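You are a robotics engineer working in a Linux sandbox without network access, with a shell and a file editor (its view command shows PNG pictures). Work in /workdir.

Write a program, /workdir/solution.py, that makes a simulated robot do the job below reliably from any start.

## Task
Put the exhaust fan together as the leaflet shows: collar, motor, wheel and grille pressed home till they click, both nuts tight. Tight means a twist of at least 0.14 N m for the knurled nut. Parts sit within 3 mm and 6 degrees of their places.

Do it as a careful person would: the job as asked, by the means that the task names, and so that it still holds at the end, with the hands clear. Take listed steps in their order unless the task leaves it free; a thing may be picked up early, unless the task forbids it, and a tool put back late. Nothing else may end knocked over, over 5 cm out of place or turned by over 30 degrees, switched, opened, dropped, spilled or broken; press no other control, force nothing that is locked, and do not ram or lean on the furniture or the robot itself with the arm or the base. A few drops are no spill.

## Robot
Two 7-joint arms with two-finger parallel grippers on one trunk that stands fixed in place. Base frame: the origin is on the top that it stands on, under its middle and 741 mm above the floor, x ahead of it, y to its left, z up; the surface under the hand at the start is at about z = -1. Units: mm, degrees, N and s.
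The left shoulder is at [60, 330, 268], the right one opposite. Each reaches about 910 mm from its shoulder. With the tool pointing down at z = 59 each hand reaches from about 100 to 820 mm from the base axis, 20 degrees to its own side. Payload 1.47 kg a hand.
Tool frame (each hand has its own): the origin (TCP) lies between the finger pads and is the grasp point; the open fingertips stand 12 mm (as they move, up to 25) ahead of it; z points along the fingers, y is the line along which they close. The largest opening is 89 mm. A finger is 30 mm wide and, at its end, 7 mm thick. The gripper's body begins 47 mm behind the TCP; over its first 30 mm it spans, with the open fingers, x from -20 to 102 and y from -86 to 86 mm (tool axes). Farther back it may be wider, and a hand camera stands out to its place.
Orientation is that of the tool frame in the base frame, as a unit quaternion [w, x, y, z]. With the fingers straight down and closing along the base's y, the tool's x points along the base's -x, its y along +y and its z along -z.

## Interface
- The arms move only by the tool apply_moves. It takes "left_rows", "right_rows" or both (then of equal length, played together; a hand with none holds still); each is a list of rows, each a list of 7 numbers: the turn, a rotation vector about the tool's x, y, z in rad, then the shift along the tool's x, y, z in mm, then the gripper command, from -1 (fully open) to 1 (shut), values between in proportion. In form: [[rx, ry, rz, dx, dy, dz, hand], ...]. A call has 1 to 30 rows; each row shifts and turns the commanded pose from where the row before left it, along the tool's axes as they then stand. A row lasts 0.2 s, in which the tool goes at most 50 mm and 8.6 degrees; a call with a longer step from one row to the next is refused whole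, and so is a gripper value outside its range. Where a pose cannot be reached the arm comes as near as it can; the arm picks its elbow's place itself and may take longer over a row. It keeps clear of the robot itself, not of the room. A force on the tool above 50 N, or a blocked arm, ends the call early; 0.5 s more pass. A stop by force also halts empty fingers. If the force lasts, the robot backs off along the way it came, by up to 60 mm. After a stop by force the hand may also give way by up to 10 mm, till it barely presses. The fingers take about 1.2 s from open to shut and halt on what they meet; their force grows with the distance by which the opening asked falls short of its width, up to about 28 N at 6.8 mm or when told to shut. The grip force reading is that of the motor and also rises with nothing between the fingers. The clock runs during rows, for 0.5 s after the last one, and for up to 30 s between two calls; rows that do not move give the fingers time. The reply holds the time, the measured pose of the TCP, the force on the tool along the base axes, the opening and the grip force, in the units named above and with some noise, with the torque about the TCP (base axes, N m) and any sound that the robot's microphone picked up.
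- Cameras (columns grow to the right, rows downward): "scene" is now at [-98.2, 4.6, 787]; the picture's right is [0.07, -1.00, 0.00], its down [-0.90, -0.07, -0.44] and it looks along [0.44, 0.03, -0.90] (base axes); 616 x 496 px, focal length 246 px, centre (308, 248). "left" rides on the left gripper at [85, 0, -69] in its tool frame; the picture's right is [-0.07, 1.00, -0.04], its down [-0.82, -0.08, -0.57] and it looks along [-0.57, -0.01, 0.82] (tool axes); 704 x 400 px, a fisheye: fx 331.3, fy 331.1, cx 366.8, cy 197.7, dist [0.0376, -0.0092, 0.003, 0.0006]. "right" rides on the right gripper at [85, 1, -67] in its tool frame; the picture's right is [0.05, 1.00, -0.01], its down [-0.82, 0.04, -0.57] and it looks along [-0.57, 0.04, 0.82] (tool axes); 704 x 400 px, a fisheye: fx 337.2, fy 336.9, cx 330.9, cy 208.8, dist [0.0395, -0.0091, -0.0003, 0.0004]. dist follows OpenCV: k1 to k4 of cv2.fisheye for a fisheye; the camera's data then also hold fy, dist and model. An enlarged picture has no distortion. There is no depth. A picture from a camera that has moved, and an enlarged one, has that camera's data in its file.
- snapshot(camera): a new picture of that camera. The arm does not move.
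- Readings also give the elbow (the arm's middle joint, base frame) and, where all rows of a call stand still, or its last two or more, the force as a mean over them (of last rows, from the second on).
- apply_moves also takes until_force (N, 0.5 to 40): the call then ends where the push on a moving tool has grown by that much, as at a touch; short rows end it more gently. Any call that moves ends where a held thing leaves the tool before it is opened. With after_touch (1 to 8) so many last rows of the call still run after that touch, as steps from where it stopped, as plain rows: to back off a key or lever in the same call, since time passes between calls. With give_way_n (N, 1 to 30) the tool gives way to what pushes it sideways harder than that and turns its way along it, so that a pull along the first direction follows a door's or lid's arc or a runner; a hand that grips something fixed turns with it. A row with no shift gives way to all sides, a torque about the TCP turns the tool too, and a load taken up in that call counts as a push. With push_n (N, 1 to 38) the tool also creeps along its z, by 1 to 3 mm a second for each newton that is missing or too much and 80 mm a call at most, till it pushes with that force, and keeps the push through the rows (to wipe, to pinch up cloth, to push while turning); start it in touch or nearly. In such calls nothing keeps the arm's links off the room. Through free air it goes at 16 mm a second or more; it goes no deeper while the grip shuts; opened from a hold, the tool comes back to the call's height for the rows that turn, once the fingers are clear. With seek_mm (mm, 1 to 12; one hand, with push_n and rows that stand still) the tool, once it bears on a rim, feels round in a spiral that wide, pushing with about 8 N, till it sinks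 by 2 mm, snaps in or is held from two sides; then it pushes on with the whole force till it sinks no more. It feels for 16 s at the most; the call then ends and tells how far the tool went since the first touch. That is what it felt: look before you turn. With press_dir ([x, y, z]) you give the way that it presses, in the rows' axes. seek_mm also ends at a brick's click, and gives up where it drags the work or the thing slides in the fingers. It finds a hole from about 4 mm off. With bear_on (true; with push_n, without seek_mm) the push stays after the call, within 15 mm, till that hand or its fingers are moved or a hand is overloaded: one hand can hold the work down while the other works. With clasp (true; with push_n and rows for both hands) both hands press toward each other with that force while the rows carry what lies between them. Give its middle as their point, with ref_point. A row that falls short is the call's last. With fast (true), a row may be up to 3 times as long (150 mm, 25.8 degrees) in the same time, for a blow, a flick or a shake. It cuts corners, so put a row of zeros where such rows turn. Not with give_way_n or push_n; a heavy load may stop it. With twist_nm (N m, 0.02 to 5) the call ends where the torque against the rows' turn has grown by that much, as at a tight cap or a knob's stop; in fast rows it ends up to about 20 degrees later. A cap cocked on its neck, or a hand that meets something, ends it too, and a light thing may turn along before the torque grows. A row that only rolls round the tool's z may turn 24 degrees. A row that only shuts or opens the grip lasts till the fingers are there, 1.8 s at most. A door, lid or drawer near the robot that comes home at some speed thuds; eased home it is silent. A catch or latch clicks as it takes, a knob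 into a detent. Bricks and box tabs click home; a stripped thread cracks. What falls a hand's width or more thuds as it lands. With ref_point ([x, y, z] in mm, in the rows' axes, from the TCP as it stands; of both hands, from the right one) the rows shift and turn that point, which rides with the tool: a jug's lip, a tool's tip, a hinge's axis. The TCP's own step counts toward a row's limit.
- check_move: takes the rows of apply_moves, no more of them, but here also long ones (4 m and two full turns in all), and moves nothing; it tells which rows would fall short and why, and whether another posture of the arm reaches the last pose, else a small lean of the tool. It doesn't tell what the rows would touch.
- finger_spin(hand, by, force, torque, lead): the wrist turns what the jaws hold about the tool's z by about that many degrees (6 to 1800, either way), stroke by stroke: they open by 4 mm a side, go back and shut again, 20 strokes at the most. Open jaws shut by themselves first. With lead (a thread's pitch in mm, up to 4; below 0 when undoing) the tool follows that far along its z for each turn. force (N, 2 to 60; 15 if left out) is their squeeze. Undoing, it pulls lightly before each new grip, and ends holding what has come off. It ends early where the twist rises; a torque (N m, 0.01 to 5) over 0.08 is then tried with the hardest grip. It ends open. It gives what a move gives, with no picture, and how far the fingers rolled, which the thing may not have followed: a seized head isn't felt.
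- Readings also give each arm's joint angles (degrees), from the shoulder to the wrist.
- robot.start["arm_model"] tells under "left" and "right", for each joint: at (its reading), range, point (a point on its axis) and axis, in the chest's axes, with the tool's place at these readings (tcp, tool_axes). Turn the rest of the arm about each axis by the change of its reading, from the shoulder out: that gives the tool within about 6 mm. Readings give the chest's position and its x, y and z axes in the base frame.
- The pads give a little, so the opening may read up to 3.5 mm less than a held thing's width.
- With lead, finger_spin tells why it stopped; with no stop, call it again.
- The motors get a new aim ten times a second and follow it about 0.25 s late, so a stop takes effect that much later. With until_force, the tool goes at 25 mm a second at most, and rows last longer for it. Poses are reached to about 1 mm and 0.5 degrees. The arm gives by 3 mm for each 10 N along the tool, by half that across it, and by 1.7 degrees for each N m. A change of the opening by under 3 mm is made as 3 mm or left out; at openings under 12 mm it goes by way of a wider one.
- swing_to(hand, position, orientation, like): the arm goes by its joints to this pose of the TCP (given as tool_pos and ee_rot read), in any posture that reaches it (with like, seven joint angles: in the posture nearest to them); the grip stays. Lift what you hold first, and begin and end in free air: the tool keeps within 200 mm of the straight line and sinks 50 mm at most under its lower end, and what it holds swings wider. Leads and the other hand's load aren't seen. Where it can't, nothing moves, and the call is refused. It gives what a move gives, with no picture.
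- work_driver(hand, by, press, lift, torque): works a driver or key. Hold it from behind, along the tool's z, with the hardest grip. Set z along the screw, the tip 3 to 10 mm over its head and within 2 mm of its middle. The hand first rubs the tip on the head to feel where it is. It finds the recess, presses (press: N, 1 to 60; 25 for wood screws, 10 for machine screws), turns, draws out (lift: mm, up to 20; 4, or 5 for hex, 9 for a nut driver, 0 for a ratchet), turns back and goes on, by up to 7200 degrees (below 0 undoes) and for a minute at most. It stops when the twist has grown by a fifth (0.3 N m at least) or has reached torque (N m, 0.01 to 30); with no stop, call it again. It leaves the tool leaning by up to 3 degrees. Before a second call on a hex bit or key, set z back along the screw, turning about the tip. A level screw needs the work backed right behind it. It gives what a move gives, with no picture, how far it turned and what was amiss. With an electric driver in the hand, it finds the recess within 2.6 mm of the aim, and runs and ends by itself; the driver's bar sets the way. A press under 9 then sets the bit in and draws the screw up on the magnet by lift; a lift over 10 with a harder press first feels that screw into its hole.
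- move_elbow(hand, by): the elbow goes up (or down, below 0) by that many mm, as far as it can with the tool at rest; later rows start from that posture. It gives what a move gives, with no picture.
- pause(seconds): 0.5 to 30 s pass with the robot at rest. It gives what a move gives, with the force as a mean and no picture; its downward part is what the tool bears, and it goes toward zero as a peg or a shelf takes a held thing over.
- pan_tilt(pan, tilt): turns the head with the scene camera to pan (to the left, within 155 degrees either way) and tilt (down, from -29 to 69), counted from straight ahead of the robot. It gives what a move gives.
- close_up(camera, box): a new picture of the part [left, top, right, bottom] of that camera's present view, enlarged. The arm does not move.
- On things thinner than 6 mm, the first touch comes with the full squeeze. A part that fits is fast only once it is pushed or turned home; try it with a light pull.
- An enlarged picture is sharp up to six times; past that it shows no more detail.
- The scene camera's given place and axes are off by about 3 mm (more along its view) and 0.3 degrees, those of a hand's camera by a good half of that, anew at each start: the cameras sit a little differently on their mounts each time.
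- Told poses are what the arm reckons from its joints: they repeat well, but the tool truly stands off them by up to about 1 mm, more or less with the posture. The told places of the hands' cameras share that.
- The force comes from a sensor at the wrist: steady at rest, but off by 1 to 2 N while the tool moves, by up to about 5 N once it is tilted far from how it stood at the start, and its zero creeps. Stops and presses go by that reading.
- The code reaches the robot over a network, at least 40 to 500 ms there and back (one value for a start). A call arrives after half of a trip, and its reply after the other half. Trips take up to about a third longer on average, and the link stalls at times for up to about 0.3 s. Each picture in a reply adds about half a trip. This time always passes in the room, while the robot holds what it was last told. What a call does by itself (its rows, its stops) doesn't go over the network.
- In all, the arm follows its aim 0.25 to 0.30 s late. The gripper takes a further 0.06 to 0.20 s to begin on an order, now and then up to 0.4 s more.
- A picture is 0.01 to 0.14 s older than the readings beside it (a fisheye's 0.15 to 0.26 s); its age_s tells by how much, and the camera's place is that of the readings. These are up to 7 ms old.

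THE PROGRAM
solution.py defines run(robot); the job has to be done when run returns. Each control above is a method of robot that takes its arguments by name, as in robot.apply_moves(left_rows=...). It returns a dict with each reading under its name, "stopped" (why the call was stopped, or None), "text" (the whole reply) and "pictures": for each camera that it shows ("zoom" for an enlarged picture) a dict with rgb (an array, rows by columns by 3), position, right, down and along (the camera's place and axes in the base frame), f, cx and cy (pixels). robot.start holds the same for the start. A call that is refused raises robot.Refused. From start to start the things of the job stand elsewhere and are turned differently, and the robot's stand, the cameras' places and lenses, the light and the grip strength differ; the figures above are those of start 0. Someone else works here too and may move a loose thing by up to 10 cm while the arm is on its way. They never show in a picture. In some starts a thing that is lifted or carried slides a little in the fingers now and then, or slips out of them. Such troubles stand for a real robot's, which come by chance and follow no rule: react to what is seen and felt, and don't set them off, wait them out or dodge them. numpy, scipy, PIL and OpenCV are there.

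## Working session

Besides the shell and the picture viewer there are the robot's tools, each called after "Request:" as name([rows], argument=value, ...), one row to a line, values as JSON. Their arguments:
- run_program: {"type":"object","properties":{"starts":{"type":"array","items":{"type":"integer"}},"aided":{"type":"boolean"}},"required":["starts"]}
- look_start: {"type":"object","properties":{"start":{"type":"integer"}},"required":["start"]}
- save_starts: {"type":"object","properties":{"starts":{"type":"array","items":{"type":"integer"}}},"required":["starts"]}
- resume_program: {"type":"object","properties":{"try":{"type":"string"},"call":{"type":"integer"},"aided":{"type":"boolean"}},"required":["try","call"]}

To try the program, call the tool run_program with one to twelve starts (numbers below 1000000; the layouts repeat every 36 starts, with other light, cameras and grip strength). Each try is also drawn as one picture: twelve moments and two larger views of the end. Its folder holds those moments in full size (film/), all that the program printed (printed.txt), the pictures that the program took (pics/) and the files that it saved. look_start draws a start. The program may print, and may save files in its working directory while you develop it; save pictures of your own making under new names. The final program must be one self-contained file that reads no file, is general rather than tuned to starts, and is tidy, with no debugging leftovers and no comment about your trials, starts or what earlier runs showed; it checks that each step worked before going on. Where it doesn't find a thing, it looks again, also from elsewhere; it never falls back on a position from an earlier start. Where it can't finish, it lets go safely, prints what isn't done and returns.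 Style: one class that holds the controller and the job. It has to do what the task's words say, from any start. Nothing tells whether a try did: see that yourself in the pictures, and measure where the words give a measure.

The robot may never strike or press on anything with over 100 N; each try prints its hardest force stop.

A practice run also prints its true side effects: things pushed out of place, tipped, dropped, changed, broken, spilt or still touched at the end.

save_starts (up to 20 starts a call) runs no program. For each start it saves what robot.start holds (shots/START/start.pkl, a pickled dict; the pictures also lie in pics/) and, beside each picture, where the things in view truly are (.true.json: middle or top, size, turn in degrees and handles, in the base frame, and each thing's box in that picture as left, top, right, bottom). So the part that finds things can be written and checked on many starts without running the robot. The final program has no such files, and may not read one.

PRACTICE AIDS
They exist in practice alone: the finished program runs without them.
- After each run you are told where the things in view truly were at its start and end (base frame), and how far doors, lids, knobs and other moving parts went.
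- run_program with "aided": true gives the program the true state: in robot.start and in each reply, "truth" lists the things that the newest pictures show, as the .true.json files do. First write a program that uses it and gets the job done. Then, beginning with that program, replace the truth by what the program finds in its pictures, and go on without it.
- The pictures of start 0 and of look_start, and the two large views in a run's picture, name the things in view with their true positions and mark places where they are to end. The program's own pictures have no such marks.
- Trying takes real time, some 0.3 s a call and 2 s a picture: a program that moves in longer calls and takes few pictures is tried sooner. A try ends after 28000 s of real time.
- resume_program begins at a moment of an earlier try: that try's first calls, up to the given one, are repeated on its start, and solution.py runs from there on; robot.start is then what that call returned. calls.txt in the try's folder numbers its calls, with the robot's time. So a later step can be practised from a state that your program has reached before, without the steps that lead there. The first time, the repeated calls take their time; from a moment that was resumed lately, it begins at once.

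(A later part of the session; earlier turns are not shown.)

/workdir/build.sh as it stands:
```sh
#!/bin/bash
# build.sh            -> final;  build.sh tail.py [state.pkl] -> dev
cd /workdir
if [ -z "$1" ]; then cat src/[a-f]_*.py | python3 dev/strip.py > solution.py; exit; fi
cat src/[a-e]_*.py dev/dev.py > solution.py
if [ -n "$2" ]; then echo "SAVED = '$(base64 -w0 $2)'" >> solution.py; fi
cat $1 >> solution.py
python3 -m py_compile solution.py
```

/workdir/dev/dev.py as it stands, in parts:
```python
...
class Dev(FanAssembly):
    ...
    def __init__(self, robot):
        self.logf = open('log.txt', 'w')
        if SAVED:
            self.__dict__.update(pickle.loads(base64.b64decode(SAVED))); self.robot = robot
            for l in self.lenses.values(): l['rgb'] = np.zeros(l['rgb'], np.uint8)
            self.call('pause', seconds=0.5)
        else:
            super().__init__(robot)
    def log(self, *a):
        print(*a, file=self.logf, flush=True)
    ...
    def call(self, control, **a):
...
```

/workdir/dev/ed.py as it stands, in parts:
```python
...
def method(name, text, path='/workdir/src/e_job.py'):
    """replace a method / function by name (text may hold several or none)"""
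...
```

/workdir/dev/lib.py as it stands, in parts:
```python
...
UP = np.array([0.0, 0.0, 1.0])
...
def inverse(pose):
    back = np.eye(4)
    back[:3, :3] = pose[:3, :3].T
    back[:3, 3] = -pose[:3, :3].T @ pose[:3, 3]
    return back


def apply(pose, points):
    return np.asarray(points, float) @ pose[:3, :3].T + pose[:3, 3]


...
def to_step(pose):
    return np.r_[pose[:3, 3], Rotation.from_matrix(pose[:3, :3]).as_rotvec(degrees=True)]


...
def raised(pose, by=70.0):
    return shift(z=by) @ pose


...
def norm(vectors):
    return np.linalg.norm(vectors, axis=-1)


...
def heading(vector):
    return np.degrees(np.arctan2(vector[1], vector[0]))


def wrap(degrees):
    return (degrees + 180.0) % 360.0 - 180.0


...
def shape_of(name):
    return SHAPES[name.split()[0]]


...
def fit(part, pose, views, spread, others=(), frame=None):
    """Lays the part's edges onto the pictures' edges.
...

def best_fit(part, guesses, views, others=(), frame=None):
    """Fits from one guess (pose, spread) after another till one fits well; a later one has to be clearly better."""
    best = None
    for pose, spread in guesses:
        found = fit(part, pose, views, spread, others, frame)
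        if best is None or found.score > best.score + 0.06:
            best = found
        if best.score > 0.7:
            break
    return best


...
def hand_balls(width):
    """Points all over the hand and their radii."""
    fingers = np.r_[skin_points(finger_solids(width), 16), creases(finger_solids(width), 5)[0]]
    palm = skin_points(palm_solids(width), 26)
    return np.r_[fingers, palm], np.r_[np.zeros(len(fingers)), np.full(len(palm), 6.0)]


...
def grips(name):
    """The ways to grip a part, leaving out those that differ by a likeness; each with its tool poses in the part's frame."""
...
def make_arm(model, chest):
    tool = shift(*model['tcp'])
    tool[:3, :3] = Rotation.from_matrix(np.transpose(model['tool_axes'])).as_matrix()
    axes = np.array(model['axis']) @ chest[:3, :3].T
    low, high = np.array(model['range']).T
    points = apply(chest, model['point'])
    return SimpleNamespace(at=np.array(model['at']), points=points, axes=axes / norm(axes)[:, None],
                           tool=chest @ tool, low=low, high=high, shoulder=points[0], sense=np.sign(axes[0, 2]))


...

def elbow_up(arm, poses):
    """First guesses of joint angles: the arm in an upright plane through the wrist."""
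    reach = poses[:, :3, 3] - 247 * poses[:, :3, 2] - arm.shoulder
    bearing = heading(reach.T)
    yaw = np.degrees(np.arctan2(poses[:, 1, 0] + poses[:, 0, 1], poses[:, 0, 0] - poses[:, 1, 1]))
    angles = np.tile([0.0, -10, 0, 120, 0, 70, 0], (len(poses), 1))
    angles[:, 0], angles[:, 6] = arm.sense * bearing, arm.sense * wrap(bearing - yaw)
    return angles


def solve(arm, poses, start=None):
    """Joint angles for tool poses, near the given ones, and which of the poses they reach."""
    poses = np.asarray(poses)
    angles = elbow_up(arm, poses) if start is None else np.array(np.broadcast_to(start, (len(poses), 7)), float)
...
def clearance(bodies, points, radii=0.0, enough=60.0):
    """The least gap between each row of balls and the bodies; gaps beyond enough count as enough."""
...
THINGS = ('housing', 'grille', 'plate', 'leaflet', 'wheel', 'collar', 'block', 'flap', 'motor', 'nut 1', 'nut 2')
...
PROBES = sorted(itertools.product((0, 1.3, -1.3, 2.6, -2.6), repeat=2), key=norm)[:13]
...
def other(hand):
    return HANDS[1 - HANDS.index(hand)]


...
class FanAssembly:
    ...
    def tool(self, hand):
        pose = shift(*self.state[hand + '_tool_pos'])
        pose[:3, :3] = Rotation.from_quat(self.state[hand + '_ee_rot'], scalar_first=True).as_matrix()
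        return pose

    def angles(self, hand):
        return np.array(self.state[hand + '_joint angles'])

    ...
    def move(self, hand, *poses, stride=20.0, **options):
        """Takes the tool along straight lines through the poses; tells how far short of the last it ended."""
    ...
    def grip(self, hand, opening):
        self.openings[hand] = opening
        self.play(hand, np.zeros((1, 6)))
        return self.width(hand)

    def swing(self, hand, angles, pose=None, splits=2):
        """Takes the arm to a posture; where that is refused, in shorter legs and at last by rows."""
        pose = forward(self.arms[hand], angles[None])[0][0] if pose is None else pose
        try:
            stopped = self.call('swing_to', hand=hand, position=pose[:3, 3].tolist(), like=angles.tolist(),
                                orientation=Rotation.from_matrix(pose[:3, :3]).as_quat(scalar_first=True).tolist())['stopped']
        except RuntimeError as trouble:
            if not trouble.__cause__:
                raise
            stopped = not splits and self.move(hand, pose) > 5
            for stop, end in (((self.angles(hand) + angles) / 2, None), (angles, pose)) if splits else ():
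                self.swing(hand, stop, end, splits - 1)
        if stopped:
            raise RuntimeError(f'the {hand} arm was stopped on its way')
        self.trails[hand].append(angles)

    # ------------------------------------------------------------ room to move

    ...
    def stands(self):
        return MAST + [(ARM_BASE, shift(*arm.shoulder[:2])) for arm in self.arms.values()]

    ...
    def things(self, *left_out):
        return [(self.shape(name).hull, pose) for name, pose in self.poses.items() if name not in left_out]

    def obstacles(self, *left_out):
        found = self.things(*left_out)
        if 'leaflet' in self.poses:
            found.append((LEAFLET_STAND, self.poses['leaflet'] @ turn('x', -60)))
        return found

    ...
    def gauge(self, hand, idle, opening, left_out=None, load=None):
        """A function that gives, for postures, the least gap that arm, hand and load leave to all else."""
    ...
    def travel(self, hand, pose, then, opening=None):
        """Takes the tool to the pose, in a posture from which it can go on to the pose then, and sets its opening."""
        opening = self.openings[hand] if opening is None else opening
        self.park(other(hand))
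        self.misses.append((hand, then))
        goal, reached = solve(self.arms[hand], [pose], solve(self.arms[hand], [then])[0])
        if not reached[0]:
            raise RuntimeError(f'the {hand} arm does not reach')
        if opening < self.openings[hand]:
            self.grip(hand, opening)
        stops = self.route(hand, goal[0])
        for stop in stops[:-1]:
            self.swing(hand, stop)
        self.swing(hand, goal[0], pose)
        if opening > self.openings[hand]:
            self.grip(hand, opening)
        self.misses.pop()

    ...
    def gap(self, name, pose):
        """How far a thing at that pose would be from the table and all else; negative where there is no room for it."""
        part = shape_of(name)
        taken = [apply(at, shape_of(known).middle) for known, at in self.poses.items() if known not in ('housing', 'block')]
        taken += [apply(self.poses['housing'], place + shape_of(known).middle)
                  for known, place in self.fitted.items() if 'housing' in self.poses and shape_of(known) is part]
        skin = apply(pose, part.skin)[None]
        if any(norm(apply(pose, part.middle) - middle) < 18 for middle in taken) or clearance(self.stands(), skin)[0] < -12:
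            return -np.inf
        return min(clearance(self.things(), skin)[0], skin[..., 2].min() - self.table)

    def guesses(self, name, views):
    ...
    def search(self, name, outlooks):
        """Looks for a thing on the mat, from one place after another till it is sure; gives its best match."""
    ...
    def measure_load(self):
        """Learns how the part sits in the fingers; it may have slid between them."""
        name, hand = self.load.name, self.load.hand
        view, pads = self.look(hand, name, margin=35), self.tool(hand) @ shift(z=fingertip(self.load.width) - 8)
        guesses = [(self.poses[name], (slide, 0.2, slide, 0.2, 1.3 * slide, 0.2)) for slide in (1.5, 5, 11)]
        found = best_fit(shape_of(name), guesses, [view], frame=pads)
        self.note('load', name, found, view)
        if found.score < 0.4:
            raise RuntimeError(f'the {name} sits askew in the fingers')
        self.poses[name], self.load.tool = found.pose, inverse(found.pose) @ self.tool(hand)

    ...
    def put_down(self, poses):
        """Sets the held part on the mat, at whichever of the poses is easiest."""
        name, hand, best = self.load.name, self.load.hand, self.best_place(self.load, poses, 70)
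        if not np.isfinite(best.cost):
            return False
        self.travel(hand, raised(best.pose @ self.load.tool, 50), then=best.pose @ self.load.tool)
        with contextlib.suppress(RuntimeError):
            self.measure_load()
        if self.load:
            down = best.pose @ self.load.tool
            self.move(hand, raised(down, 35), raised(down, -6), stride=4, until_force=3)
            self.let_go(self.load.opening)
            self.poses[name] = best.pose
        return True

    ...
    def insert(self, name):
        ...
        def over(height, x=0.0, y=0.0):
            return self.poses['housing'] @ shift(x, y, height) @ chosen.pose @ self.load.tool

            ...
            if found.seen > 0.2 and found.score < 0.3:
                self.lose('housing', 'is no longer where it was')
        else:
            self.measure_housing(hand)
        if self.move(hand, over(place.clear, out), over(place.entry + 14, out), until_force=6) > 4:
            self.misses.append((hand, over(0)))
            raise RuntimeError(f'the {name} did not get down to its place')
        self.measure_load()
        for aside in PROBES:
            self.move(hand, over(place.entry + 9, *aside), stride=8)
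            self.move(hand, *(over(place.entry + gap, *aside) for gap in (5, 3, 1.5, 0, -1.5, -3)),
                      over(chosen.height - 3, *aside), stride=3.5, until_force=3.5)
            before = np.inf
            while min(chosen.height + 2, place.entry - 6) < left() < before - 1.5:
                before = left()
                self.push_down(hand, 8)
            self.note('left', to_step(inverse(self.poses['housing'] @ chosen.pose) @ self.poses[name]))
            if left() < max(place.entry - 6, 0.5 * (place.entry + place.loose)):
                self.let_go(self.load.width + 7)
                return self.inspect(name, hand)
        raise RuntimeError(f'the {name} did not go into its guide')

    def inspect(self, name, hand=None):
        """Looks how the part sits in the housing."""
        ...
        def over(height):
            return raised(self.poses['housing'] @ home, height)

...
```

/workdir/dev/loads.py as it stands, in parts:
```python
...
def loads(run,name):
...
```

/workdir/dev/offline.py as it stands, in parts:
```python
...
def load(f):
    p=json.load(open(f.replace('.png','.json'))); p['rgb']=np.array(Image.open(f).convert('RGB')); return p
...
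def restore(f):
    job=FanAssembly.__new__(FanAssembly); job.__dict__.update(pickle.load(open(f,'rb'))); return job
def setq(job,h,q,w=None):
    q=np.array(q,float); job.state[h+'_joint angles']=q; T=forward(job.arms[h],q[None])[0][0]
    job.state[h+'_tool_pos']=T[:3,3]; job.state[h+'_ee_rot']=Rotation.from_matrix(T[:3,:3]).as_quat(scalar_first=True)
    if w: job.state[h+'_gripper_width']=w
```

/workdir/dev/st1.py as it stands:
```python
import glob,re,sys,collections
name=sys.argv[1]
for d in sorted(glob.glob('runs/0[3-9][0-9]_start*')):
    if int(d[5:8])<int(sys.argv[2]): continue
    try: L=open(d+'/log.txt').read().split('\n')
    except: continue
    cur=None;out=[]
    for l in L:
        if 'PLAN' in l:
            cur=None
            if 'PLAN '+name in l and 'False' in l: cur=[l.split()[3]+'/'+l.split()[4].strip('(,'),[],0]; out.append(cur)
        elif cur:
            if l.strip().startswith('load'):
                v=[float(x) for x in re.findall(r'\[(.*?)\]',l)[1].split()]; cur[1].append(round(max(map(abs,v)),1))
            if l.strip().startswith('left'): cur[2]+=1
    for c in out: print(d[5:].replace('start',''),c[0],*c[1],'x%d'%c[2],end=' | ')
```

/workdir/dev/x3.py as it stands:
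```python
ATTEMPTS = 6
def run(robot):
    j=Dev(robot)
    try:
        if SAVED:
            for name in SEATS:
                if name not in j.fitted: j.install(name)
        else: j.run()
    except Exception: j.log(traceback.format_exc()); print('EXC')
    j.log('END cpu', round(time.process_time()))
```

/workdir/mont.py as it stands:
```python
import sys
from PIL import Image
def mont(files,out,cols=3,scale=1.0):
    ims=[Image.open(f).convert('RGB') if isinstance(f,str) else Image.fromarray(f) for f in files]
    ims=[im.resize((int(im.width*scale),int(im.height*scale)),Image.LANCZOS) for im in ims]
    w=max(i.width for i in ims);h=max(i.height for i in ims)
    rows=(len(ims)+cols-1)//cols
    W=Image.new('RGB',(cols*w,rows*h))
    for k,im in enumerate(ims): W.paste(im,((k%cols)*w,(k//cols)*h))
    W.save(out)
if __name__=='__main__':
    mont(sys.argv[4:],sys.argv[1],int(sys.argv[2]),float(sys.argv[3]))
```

View /workdir/v/a.png

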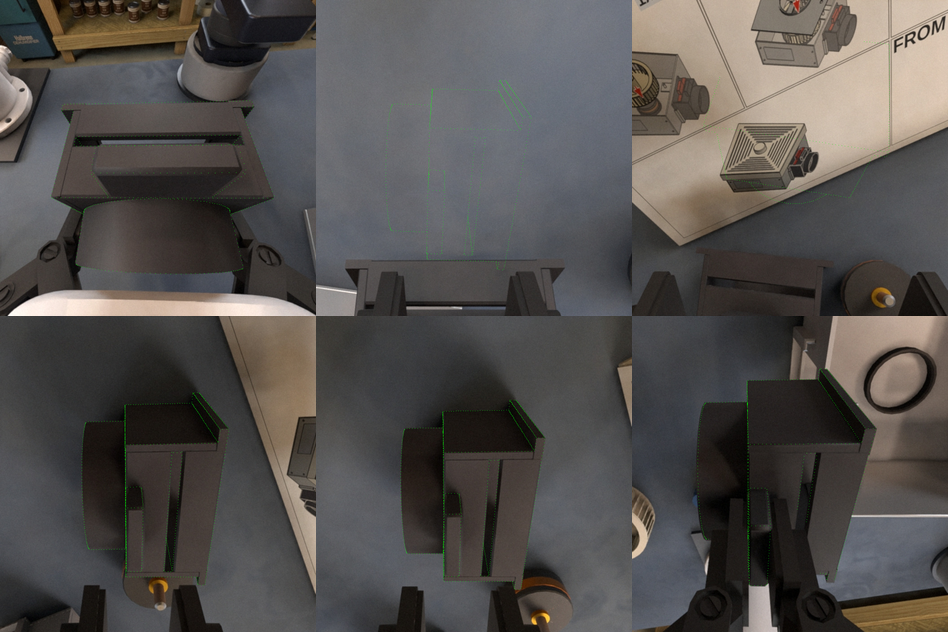

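```bash
cd /workdir; grep -v search runs/038_start87/log.txt | grep -B10 -A8 "^54 152" | cut -c1-160; python3 - <<'EOF'
from dev.offline import *
import re
l=[l for l in open('runs/038_start87/log.txt') if 'PLAN' in l][1]; print(l)
m=re.search(r'\((\d+), np.int64\((\d+)',l); g=grips('collar')[int(m[1])]; print(g.tools[int(m[2])],g.opening)
h=SimpleNamespace(name='collar',tool=g.tools[int(m[2])],opening=89)
points = apply(h.tool, hand_balls(89)[0]) + np.arange(0, 80, 9)[:, None, None] * UP
print(clearance([(shape_of('collar').hull, np.eye(4))], points, enough=20.0))
EOF
```

```text
42 127.8 swing l [439.8,164.0,415.3] q[32,-20,0,111,-14,79,-63] dq1 w88.8/0.1  
43 130.2 swing l [145.6,-49.3,239.1] q[84,-33,-1,154,-29,37,-126] dq1 w88.8/0.0  
44 132.0 swing l [80.7,-162.6,99.0] q[87,8,3,137,-60,22,-85] dq5 w88.8/0.0  
   measure collar 0.70/1.00 [ 111.52 -203.49   -5.54] d [-0.   -3.57  1.41 -0.28 -0.01 -0.03] o003_collar.jpg
47 137.6 apply l [100.1,-189.6,38.3] F[0.7,-0.8,0.3] T[0.12,0.12,0.01] w88.8/0.1 {'until_force': 6} 
48 139.5 apply l [99.9,-189.4,38.5] F[0.61,-0.74,0.52] T[0.11,0.11,0.02] w78.0/27.0  
49 141.9 apply l [77.1,-163.6,99.9] F[0.8,-1.2,-0.7] T[0.16,0.1,0.02] w78.0/27.5  
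50 144.9 swing l [141.2,-51.0,239.4] q[82,-33,2,154,-26,36,-128] dq0 w78.0/27.7  
51 147.3 swing l [209.9,-100.1,61.5] q[47,41,4,99,40,88,-149] dq3 w78.0/26.9  
   load collar 0.66/1.00 [166.67 -99.81  37.52] d [ 1.    0.19 -6.8  -0.06 -2.26 -0.06] o004_collar.jpg
54 152.8 apply l [211.2,-100.2,18.1] F[-1.8,-0.2,1.5] T[0.01,-0.25,-0.04] w78.0/27.1 {'until_force': 3} stopped in row 14 (left hand): TOUCH
55 154.2 apply l [211.1,-100.2,18.1] F[-1.9,-0.33,1.12] T[-0.03,-0.24,-0.04] w88.8/0.1  
56 156.6 apply l [210.8,-100.1,97.7] F[-1.8,-0.5,0.9] T[-0.01,-0.22,-0.09] w88.8/0.0  
   PLAN collar left 7.6 (6, np.int64(0)) 0.5 False
57 159.8 apply l [210.9,-100.2,97.6] F[-1.77,-0.52,1.03] T[-0.03,-0.19,-0.06] w35.6/27.9  
58 161.5 swing l [209.8,-100.2,147.9] q[43,33,7,98,40,96,-143] dq1 w35.6/27.9  
59 163.7 swing l [223.7,-93.6,155.9] q[58,19,1,106,20,80,-83] dq2 w35.6/27.9  
60 165.9 swing l [242.4,-120.3,221.3] q[67,4,1,114,0,63,-22] dq1 w35.6/28.2  
61 167.1 swing l [208.1,-100.1,171.3] q[68,1,3,126,0,54,-19] dq3 w35.6/27.8  
   PLAN collar left 77.8 (53, np.int64(0)) 9.6 True

[[-0.5   0.   -0.87 44.33]
 [ 0.    1.    0.    0.  ]
 [ 0.87  0.   -0.5  17.57]
 [ 0.    0.    0.    1.  ]] 89.0
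[5.5 5.5 5.5 5.5 5.5 5.5 5.5 5.5 5.5]
```

```bash
cd /workdir; python3 - <<'EOF'
from dev.ed import *
sub(J,"        if opening < self.openings[hand]:\n            self.grip(hand, opening)\n","        if opening < self.openings[hand] and self.gauge(hand, self.homes[other(hand)], opening)(self.angles(hand)[None]) > 35:\n            self.grip(hand, opening)\n")
sub(J,"        if opening > self.openings[hand]:\n","        if opening != self.openings[hand]:\n")
sub(J,'''        skin = apply(pose, part.skin)[None]
        if any(norm(apply(pose, part.middle) - middle) < 18 for middle in taken) or clearance(self.stands(), skin)[0] < -12:
            return -np.inf
        return min(clearance(self.things(), skin)[0], skin[..., 2].min() - self.table)
''','''        skin, stands = apply(pose, part.skin)[None], self.stands() + self.obstacles(*THINGS)
        if any(norm(apply(pose, part.middle) - middle) < 18 for middle in taken) or clearance(stands, skin)[0] < -12:
            return -np.inf
        return min(clearance(self.things('leaflet'), skin)[0], skin[..., 2].min() - self.table)
''')
method('best_fit','''
def best_fit(part, guesses, views, others=(), frame=None, enough=0.7):
    """Fits from one guess (pose, spread) after another till one scores enough; a later one has to be clearly better."""
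    best = None
    for pose, spread in guesses:
        found = fit(part, pose, views, spread, others, frame)
        if best is None or found.score > best.score + 0.2 * (1 - max(best.score, 0.7)):
            best = found
        if best.score > enough:
            break
    return best
''',V)
sub(J,"found = best_fit(shape_of(name), guesses, [view], frame=pads)","found = best_fit(shape_of(name), guesses, [view], frame=pads, enough=1)")
sub(J,'''        self.measure_load()
        for aside in PROBES:
            self.move(hand, over(place.entry + 9, *aside), stride=8)
''','''        for aside in PROBES:
            self.measure_load()
            self.move(hand, over(place.entry + 9, *aside), stride=8)
''')
sub(J,'''                return self.inspect(name, hand)
        raise RuntimeError(f'the {name} did not go into its guide')''','''                return self.inspect(name, hand)
            self.move(hand, raised(self.tool(hand), 10), stride=8)
        raise RuntimeError(f'the {name} did not go into its guide')''')
EOF
for n in collar motor wheel plate nut grille; do echo "== $n: $(python3 dev/st1.py $n 33 | tr '|' '\n' | awk '{print $NF}' | sort | uniq -c | tr '\n' ' ')";  python3 dev/st1.py $n 33 | tr '|' '\n' | grep -v "x[01] *$" | tr '\n' '|'; echo; done
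```

```text
== collar:       1         3 x0      24 x1 
 |
== motor:       1         3 x0      22 x1 
 |
== wheel:       1         4 x0      20 x1 
 |
== plate:       1         6 x0      19 x1 
 |
== nut:       1         3 x0      36 x1       1 x2       1 x3 
 036_70 left/23 0.3 0.3 x3 | 038_14 left/23 0.5 0.3 x2 | |
== grille:       1         1 x0      19 x1 
 |
```

```bash
cd /workdir; cat > dev/t17.py <<'EOF'
from dev.loads import *
for name in sys.argv[1:]:
  n=0
  for r in sorted(glob.glob('runs/03[68]_start*')):
    for t,v,P,pads,w in loads(r,name):
        F=[fit(shape_of(name),P,[v],(s,.2,s,.2,1.3*s,.2),(),pads) for s in (1.5,5,11)]; n+=1
        if max(f.score for f in F)>F[0].score+0.2*(1-max(.7,F[0].score)) or F[0].score<.55:
            print(name,r[5:].replace('start',''),t[:4],w,*[f"{f.score:.2f}{to_step(inverse(pads)@f.pose@inverse(P)@pads)[[0,2,4]].round().astype(int)}" for f in F])
  print(name,n)
EOF
(python3 -m dev.t17 collar motor wheel > v/r1.txt & python3 -m dev.t17 plate nut grille > v/r2.txt; wait); cat v/r1.txt v/r2.txt | sed 's/  */ /g; s/\[ /[/g; s/ \]/]/g'
```

```text
collar 54
motor 32
wheel 038_80 o031 24 0.36[2 2 -1] 0.78[1 10 1] 0.78[1 10 1]
wheel 038_80 o033 24 0.36[3 2 -1] 0.77[1 10 1] 0.78[1 10 1]
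wheel 30
plate 036_76 o043 13.4 0.61[-1 -1 0] 0.59[-1 -1 0] 0.67[-2 -1 0]
plate 30
nut 60
grille 038_83 o070 36 0.36[0 4 -5] 0.90[-1 10 0] 0.90[-1 10 0]
grille 038_83 o071 36 0.36[0 4 -4] 0.90[-1 10 0] 0.90[-1 10 0]
grille 30
```

```bash
cd /workdir; python3 - <<'EOF'
from dev.ed import *
method('elbow_up','''
def elbow_up(arm, poses):
    """First guesses of joint angles: the arm in an upright plane through the wrist, turned there the shorter way round."""
    reach = poses[:, :3, 3] - 247 * poses[:, :3, 2] - arm.shoulder
    bearing = heading(reach.T)
    yaw = np.degrees(np.arctan2(poses[:, 1, 0] + poses[:, 0, 1], poses[:, 0, 0] - poses[:, 1, 1]))
    turned = arm.turned + wrap(arm.sense * bearing - arm.turned)
    turned = np.where(np.abs(turned) > 230, wrap(turned), turned)
    angles = np.tile([0.0, -10, 0, 120, 0, 70, 0], (len(poses), 1))
    angles[:, 0], angles[:, 6] = np.clip(turned, -152, 152), arm.sense * wrap(bearing - yaw)
    angles[:, 2] = turned - angles[:, 0]
    return angles
''',A)
sub(A,"shoulder=points[0], sense=np.sign(axes[0, 2]))","shoulder=points[0], sense=np.sign(axes[0, 2]), turned=0.0)")
sub(J,"        self.trails[hand].append(angles)\n","        self.trails[hand].append(angles)\n        self.arms[hand].turned = angles[0] + angles[2]\n")
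sub('dev/offline.py',"job.__dict__.update(pickle.load(open(f,'rb'))); return job","job.__dict__.update(pickle.load(open(f,'rb'))); [vars(a).setdefault('turned',0.) for a in job.arms.values()]; return job")
sub('dev/offline.py',"    if w: job.state","    job.arms[h].turned=q[0]+q[2]\n    if w: job.state")
sub('dev/dev.py',"            self.call('pause', seconds=0.5)","            [vars(a).setdefault('turned',0.) for a in self.arms.values()]\n            self.call('pause', seconds=0.5)")
EOF
./build.sh dev/x3.py
```

```text
(no output)
```

Request:
run_program(starts=[50,82,88,89,90,91,92,93,94,95])

```text
start 50: the program ran to its end; ended at 1666 s after 639 calls; force stops 0; side effects: none; picture: runs/039_start50/film.png
truly, at the start (base frame, mm): fan housing middle [-306.0, 85.0, 50.0], turned -14.0 degrees; damper flap middle [-116.0, 548.0, 49.0], turned 104.0 degrees; inlet plate middle [-360.0, 549.0, 8.0], turned 18.0 degrees; duct collar middle [-8.0, 458.0, 31.0], turned 164.0 degrees; fan motor middle [17.0, 228.0, 25.0], turned 56.0 degrees; blower wheel middle [-114.0, -154.0, 20.0], turned 169.0 degrees; knurled nut middle [-158.0, 184.0, 5.0], turned 125.0 degrees; knurled nut middle [-108.0, 297.0, 5.0], turned -117.0 degrees; fan grille middle [-427.0, -161.0, 25.0], turned 12.0 degrees
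truly, at the end (base frame, mm): fan housing middle [-305.0, 85.0, 50.0], turned -14.0 degrees; damper flap middle [-195.0, 57.0, 56.0], turned -14.0 degrees; duct collar middle [-184.0, 54.0, 50.0], turned -14.0 degrees; fan motor middle [-309.0, 86.0, 29.0], turned -60.0 degrees; knurled nut middle [-233.0, 66.0, 102.0], turned -35.0 degrees; fan grille middle [-309.0, 86.0, 114.0], turned -104.0 degrees
Trying again, as the fingers did not get to the collar.
Trying again, as the flap cannot be fitted as it is held.
Trying again, as the flap cannot be fitted as it is held.
Trying again, as the flap is not in hand.
Trying again, as the right arm was stopped on its way.
Trying again, as the grille slipped out of the fingers.
The fan is assembled.

start 82: the program ran to its end; ended at 1037 s after 413 calls; force stops 0; side effects: none; picture: runs/039_start82/film.png
truly, at the start (base frame, mm): fan housing middle [180.0, 55.0, 51.0], turned 91.0 degrees; damper flap middle [309.0, -299.0, 50.0], turned -119.0 degrees; inlet plate middle [489.0, -353.0, 9.0], turned 174.0 degrees; duct collar middle [94.0, -195.0, 32.0], turned 95.0 degrees; fan motor middle [420.0, 137.0, 26.0], turned -165.0 degrees; blower wheel middle [268.0, 304.0, 21.0], turned -81.0 degrees; knurled nut middle [319.0, -158.0, 6.0], turned 65.0 degrees; knurled nut middle [224.0, -178.0, 6.0], turned 58.0 degrees; fan grille middle [475.0, 306.0, 26.0], turned -2.0 degrees; slotted block middle [309.0, -300.0, 16.0], turned -119.0 degrees; leaflet middle [685.0, 2.0, 130.0], turned -96.0 degrees
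truly, at the end (base frame, mm): fan housing middle [179.0, 56.0, 51.0], turned 92.0 degrees; damper flap middle [175.0, 169.0, 57.0], turned -88.0 degrees; inlet plate middle [180.0, 53.0, 104.0], turned 92.0 degrees; duct collar middle [175.0, 181.0, 51.0], turned 92.0 degrees; fan motor middle [179.0, 52.0, 30.0], turned -117.0 degrees; blower wheel middle [179.0, 52.0, 59.0], turned -49.0 degrees; knurled nut middle [177.0, 131.0, 103.0], turned 93.0 degrees; knurled nut middle [182.0, -27.0, 103.0], turned 56.0 degrees; fan grille middle [179.0, 52.0, 115.0], turned 2.0 degrees
Trying again, as the fingers did not get to the collar.
The fan is assembled.

start 88: the program ran to its end; ended at 1003 s after 433 calls; force stops 0; side effects: none; picture: runs/039_start88/film.png
truly, at the start (base frame, mm): fan housing middle [667.0, 53.0, 47.0], turned -96.0 degrees; damper flap middle [177.0, 158.0, 45.0], turned 126.0 degrees; inlet plate middle [178.0, -74.0, 5.0], turned -82.0 degrees; duct collar middle [316.0, 172.0, 27.0], turned 119.0 degrees; fan motor middle [686.0, -134.0, 21.0], turned 174.0 degrees; blower wheel middle [865.0, 276.0, 16.0], turned 158.0 degrees; knurled nut middle [366.0, 34.0, 2.0], turned -75.0 degrees; knurled nut middle [500.0, 86.0, 2.0], turned -55.0 degrees; fan grille middle [911.0, -136.0, 21.0], turned 175.0 degrees; slotted block middle [176.0, 159.0, 11.0], turned 126.0 degrees; leaflet middle [535.0, -331.0, 126.0], turned 178.0 degrees
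truly, at the end (base frame, mm): fan housing middle [665.0, 53.0, 47.0], turned -96.0 degrees; damper flap middle [652.0, -59.0, 52.0], turned -97.0 degrees; inlet plate middle [665.0, 58.0, 100.0], turned -96.0 degrees; duct collar middle [651.0, -71.0, 46.0], turned -96.0 degrees; fan motor middle [665.0, 57.0, 25.0], turned -153.0 degrees; blower wheel middle [665.0, 57.0, 54.0], turned 148.0 degrees; knurled nut middle [674.0, 136.0, 99.0], turned -49.0 degrees; knurled nut middle [657.0, -21.0, 99.0], turned -109.0 degrees; fan grille middle [665.0, 57.0, 110.0], turned 174.0 degrees
Trying again, as the motor was not between the fingers.
Trying again, as the grille lay where no hand could get at it.
The fan is assembled.

start 89: the program ran to its end; ended at 958 s after 394 calls; force stops 0; side effects: none; picture: runs/039_start89/film.png
truly, at the start (base frame, mm): fan housing middle [398.0, 94.0, 44.0], turned 48.0 degrees; damper flap middle [187.0, -264.0, 43.0], turned -124.0 degrees; inlet plate middle [414.0, -234.0, 2.0], turned 117.0 degrees; duct collar middle [192.0, -139.0, 25.0], turned 85.0 degrees; fan motor middle [133.0, 165.0, 19.0], turned 60.0 degrees; blower wheel middle [276.0, 355.0, 14.0], turned 17.0 degrees; knurled nut middle [27.0, -86.0, -1.0], turned -179.0 degrees; knurled nut middle [116.0, -9.0, -1.0], turned -27.0 degrees; fan grille middle [454.0, 341.0, 19.0], turned -10.0 degrees; leaflet middle [659.0, 80.0, 123.0], turned -97.0 degrees; slotted block middle [186.0, -265.0, 9.0], turned -124.0 degrees
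truly, at the end (base frame, mm): fan housing middle [398.0, 94.0, 44.0], turned 48.0 degrees; damper flap middle [475.0, 177.0, 50.0], turned -133.0 degrees; inlet plate middle [395.0, 90.0, 97.0], turned 47.0 degrees; duct collar middle [482.0, 186.0, 44.0], turned 48.0 degrees; fan motor middle [395.0, 91.0, 23.0], turned -58.0 degrees; blower wheel middle [395.0, 91.0, 52.0], turned -12.0 degrees; knurled nut middle [448.0, 149.0, 96.0], turned 43.0 degrees; fan grille middle [395.0, 91.0, 108.0], turned -42.0 degrees
Trying again, as the grille was not between the fingers.
The fan is assembled.

start 90: the program ran to its end; ended at 892 s after 411 calls; force stops 0; side effects: none; picture: runs/039_start90/film.png
truly, at the start (base frame, mm): fan housing middle [320.0, 0.0, 53.0], turned 96.0 degrees; damper flap middle [220.0, -391.0, 51.0], turned -135.0 degrees; inlet plate middle [515.0, -345.0, 11.0], turned 159.0 degrees; duct collar middle [188.0, -259.0, 33.0], turned 24.0 degrees; fan motor middle [134.0, 208.0, 27.0], turned -155.0 degrees; blower wheel middle [242.0, 213.0, 22.0], turned 177.0 degrees; knurled nut middle [469.0, -93.0, 8.0], turned 94.0 degrees; knurled nut middle [168.0, -68.0, 8.0], turned 26.0 degrees; fan grille middle [447.0, 250.0, 27.0], turned -97.0 degrees; leaflet middle [657.0, -27.0, 132.0], turned -93.0 degrees; slotted block middle [219.0, -392.0, 17.0], turned -135.0 degrees
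truly, at the end (base frame, mm): fan housing middle [318.0, 1.0, 53.0], turned 95.0 degrees; damper flap middle [308.0, 114.0, 58.0], turned -85.0 degrees; inlet plate middle [318.0, -2.0, 106.0], turned -85.0 degrees; duct collar middle [307.0, 126.0, 52.0], turned 95.0 degrees; fan motor middle [318.0, -3.0, 31.0], turned -89.0 degrees; blower wheel middle [318.0, -3.0, 60.0], turned 152.0 degrees; knurled nut middle [312.0, 76.0, 105.0], turned 167.0 degrees; knurled nut middle [325.0, -81.0, 105.0], turned 123.0 degrees; fan grille middle [318.0, -3.0, 116.0], turned -85.0 degrees
The fan is assembled.

start 91: the program ran to its end; ended at 1004 s after 442 calls; force stops 0; side effects: none; picture: runs/039_start91/film.png
truly, at the start (base frame, mm): fan housing middle [558.0, 50.0, 44.0], turned 176.0 degrees; damper flap middle [145.0, 191.0, 43.0], turned 177.0 degrees; inlet plate middle [298.0, -58.0, 2.0], turned 86.0 degrees; duct collar middle [781.0, 171.0, 25.0], turned -71.0 degrees; fan motor middle [474.0, 306.0, 19.0], turned 54.0 degrees; blower wheel middle [302.0, 191.0, 14.0], turned -68.0 degrees; knurled nut middle [561.0, 189.0, -1.0], turned -26.0 degrees; knurled nut middle [181.0, 88.0, -1.0], turned -97.0 degrees; fan grille middle [835.0, -39.0, 19.0], turned 176.0 degrees; leaflet middle [575.0, -283.0, 123.0], turned -177.0 degrees; slotted block middle [144.0, 191.0, 9.0], turned 177.0 degrees
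truly, at the end (base frame, mm): fan housing middle [555.0, 51.0, 44.0], turned 176.0 degrees; damper flap middle [443.0, 60.0, 50.0], turned 175.0 degrees; inlet plate middle [559.0, 51.0, 97.0], turned 176.0 degrees; duct collar middle [430.0, 60.0, 44.0], turned 176.0 degrees; fan motor middle [559.0, 50.0, 23.0], turned 51.0 degrees; blower wheel middle [559.0, 50.0, 52.0], turned -72.0 degrees; knurled nut middle [638.0, 44.0, 96.0], turned 145.0 degrees; knurled nut middle [480.0, 56.0, 96.0], turned -154.0 degrees; fan grille middle [559.0, 50.0, 108.0], turned -95.0 degrees
Trying again, as the plate slipped out of the fingers.
Trying again, as the plate slipped out of the fingers.
Trying again, as the plate slipped out of the fingers.
The fan is assembled.

start 92: the program ran to its end; ended at 991 s after 377 calls; force stops 0; side effects: none; picture: runs/039_start92/film.png
truly, at the start (base frame, mm): fan housing middle [275.0, -65.0, 47.0], turned -82.0 degrees; damper flap middle [296.0, -486.0, 46.0], turned -48.0 degrees; inlet plate middle [516.0, -458.0, 5.0], turned -113.0 degrees; duct collar middle [239.0, -312.0, 28.0], turned 87.0 degrees; fan motor middle [467.0, 88.0, 22.0], turned -31.0 degrees; blower wheel middle [162.0, 184.0, 17.0], turned 25.0 degrees; knurled nut middle [260.0, -400.0, 2.0], turned -156.0 degrees; knurled nut middle [22.0, -230.0, 2.0], turned 64.0 degrees; fan grille middle [449.0, 274.0, 22.0], turned 176.0 degrees; leaflet middle [683.0, -74.0, 126.0], turned -89.0 degrees; slotted block middle [297.0, -487.0, 12.0], turned -48.0 degrees
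truly, at the end (base frame, mm): fan housing middle [277.0, -63.0, 47.0], turned -82.0 degrees; damper flap middle [291.0, -174.0, 53.0], turned 98.0 degrees; inlet plate middle [276.0, -59.0, 100.0], turned -83.0 degrees; duct collar middle [294.0, -187.0, 47.0], turned -82.0 degrees; fan motor middle [276.0, -59.0, 26.0], turned -83.0 degrees; blower wheel middle [276.0, -59.0, 55.0], turned 78.0 degrees; knurled nut middle [287.0, -137.0, 99.0], turned -113.0 degrees; fan grille middle [276.0, -59.0, 111.0], turned -172.0 degrees
The fan is assembled.

start 93: the program ran to its end; ended at 979 s after 414 calls; force stops 0; side effects: none; picture: runs/039_start93/film.png
truly, at the start (base frame, mm): fan housing middle [522.0, 142.0, 48.0], turned 104.0 degrees; damper flap middle [137.0, 181.0, 46.0], turned 165.0 degrees; inlet plate middle [265.0, -62.0, 6.0], turned -173.0 degrees; duct collar middle [557.0, -33.0, 28.0], turned 123.0 degrees; fan motor middle [635.0, 262.0, 22.0], turned -65.0 degrees; blower wheel middle [813.0, 266.0, 17.0], turned 57.0 degrees; knurled nut middle [487.0, 288.0, 3.0], turned -67.0 degrees; knurled nut middle [255.0, 172.0, 3.0], turned 61.0 degrees; fan grille middle [799.0, 25.0, 22.0], turned -171.0 degrees; leaflet middle [566.0, -244.0, 127.0], turned -173.0 degrees; slotted block middle [136.0, 181.0, 12.0], turned 165.0 degrees
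truly, at the end (base frame, mm): fan housing middle [521.0, 142.0, 48.0], turned 103.0 degrees; damper flap middle [496.0, 252.0, 54.0], turned -76.0 degrees; inlet plate middle [523.0, 137.0, 101.0], turned -77.0 degrees; duct collar middle [493.0, 264.0, 48.0], turned 103.0 degrees; fan motor middle [522.0, 138.0, 27.0], turned -7.0 degrees; blower wheel middle [522.0, 138.0, 56.0], turned 11.0 degrees; knurled nut middle [504.0, 215.0, 100.0], turned 91.0 degrees; knurled nut middle [540.0, 61.0, 100.0], turned 3.0 degrees; fan grille middle [522.0, 138.0, 112.0], turned -167.0 degrees
Trying again, as the nut 1 was not between the fingers.
The fan is assembled.

start 94: the program ran to its end; ended at 978 s after 499 calls; force stops 0; side effects: none; picture: runs/039_start94/film.png
truly, at the start (base frame, mm): fan housing middle [369.0, 119.0, 45.0], turned -74.0 degrees; damper flap middle [138.0, 6.0, 43.0], turned -139.0 degrees; inlet plate middle [282.0, -133.0, 3.0], turned -96.0 degrees; duct collar middle [580.0, 34.0, 25.0], turned 34.0 degrees; fan motor middle [720.0, 183.0, 19.0], turned -110.0 degrees; blower wheel middle [830.0, 88.0, 14.0], turned 19.0 degrees; knurled nut middle [677.0, 26.0, 0.0], turned -73.0 degrees; knurled nut middle [161.0, 179.0, 0.0], turned 125.0 degrees; fan grille middle [822.0, -145.0, 19.0], turned -15.0 degrees; leaflet middle [501.0, -378.0, 124.0], turned 173.0 degrees; slotted block middle [137.0, 5.0, 9.0], turned -139.0 degrees
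truly, at the end (base frame, mm): fan housing middle [368.0, 121.0, 45.0], turned -74.0 degrees; damper flap middle [400.0, 11.0, 50.0], turned -74.0 degrees; inlet plate middle [367.0, 125.0, 98.0], turned -73.0 degrees; duct collar middle [403.0, 0.0, 44.0], turned -74.0 degrees; fan motor middle [367.0, 125.0, 23.0], turned -168.0 degrees; blower wheel middle [367.0, 125.0, 52.0], turned -40.0 degrees; knurled nut middle [677.0, 26.0, 0.0], turned -73.0 degrees; knurled nut middle [161.0, 179.0, 0.0], turned 125.0 degrees; fan grille middle [822.0, -145.0, 19.0], turned -15.0 degrees
Trying again, as the plate slipped out of the fingers.
Trying again, as the plate is no longer where it was.
Trying again, as the plate lay where no hand could get at it.
Trying again, as the plate is no longer where it was.
Trying again, as the plate lay where no hand could get at it.
Trying again, as the plate lay where no hand could get at it.
Stopped, as the plate could not be fitted. Not done: plate, nut 1, nut 2, grille.

start 95: the program ran to its end; ended at 794 s after 380 calls; force stops 0; side effects: none; picture: runs/039_start95/film.png
truly, at the start (base frame, mm): fan housing middle [389.0, -84.0, 45.0], turned 32.0 degrees; damper flap middle [230.0, -403.0, 43.0], turned -117.0 degrees; inlet plate middle [483.0, -323.0, 3.0], turned 13.0 degrees; duct collar middle [438.0, -571.0, 25.0], turned -77.0 degrees; fan motor middle [216.0, 187.0, 19.0], turned 25.0 degrees; blower wheel middle [92.0, 125.0, 14.0], turned 166.0 degrees; knurled nut middle [125.0, -187.0, 0.0], turned -156.0 degrees; knurled nut middle [295.0, -297.0, 0.0], turned -28.0 degrees; fan grille middle [383.0, 209.0, 19.0], turned -75.0 degrees; leaflet middle [668.0, -66.0,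 124.0], turned -85.0 degrees; slotted block middle [230.0, -404.0, 9.0], turned -117.0 degrees
truly, at the end (base frame, mm): fan housing middle [388.0, -83.0, 45.0], turned 31.0 degrees; damper flap middle [486.0, -25.0, 50.0], turned 31.0 degrees; inlet plate middle [385.0, -84.0, 98.0], turned -149.0 degrees; duct collar middle [496.0, -18.0, 44.0], turned 31.0 degrees; fan motor middle [385.0, -85.0, 23.0], turned -24.0 degrees; blower wheel middle [385.0, -85.0, 52.0], turned -178.0 degrees; knurled nut middle [317.0, -126.0, 97.0], turned 80.0 degrees; knurled nut middle [537.0, -60.0, 3.0], turned -81.0 degrees; fan grille middle [383.0, 209.0, 19.0], turned -75.0 degrees
Trying again, as the collar slipped out of the fingers.
Trying again, as the plate slipped out of the fingers.
Trying again, as the nut 2 slipped out of the fingers.
Trying again, as no hand reaches the place.
Trying again, as no hand reaches the place.
Trying again, as no hand reaches the place.
Trying again, as no hand reaches the place.
Trying again, as no hand reaches the place.
Stopped, as the nut 2 could not be fitted. Not done: nut 2, grille.
```

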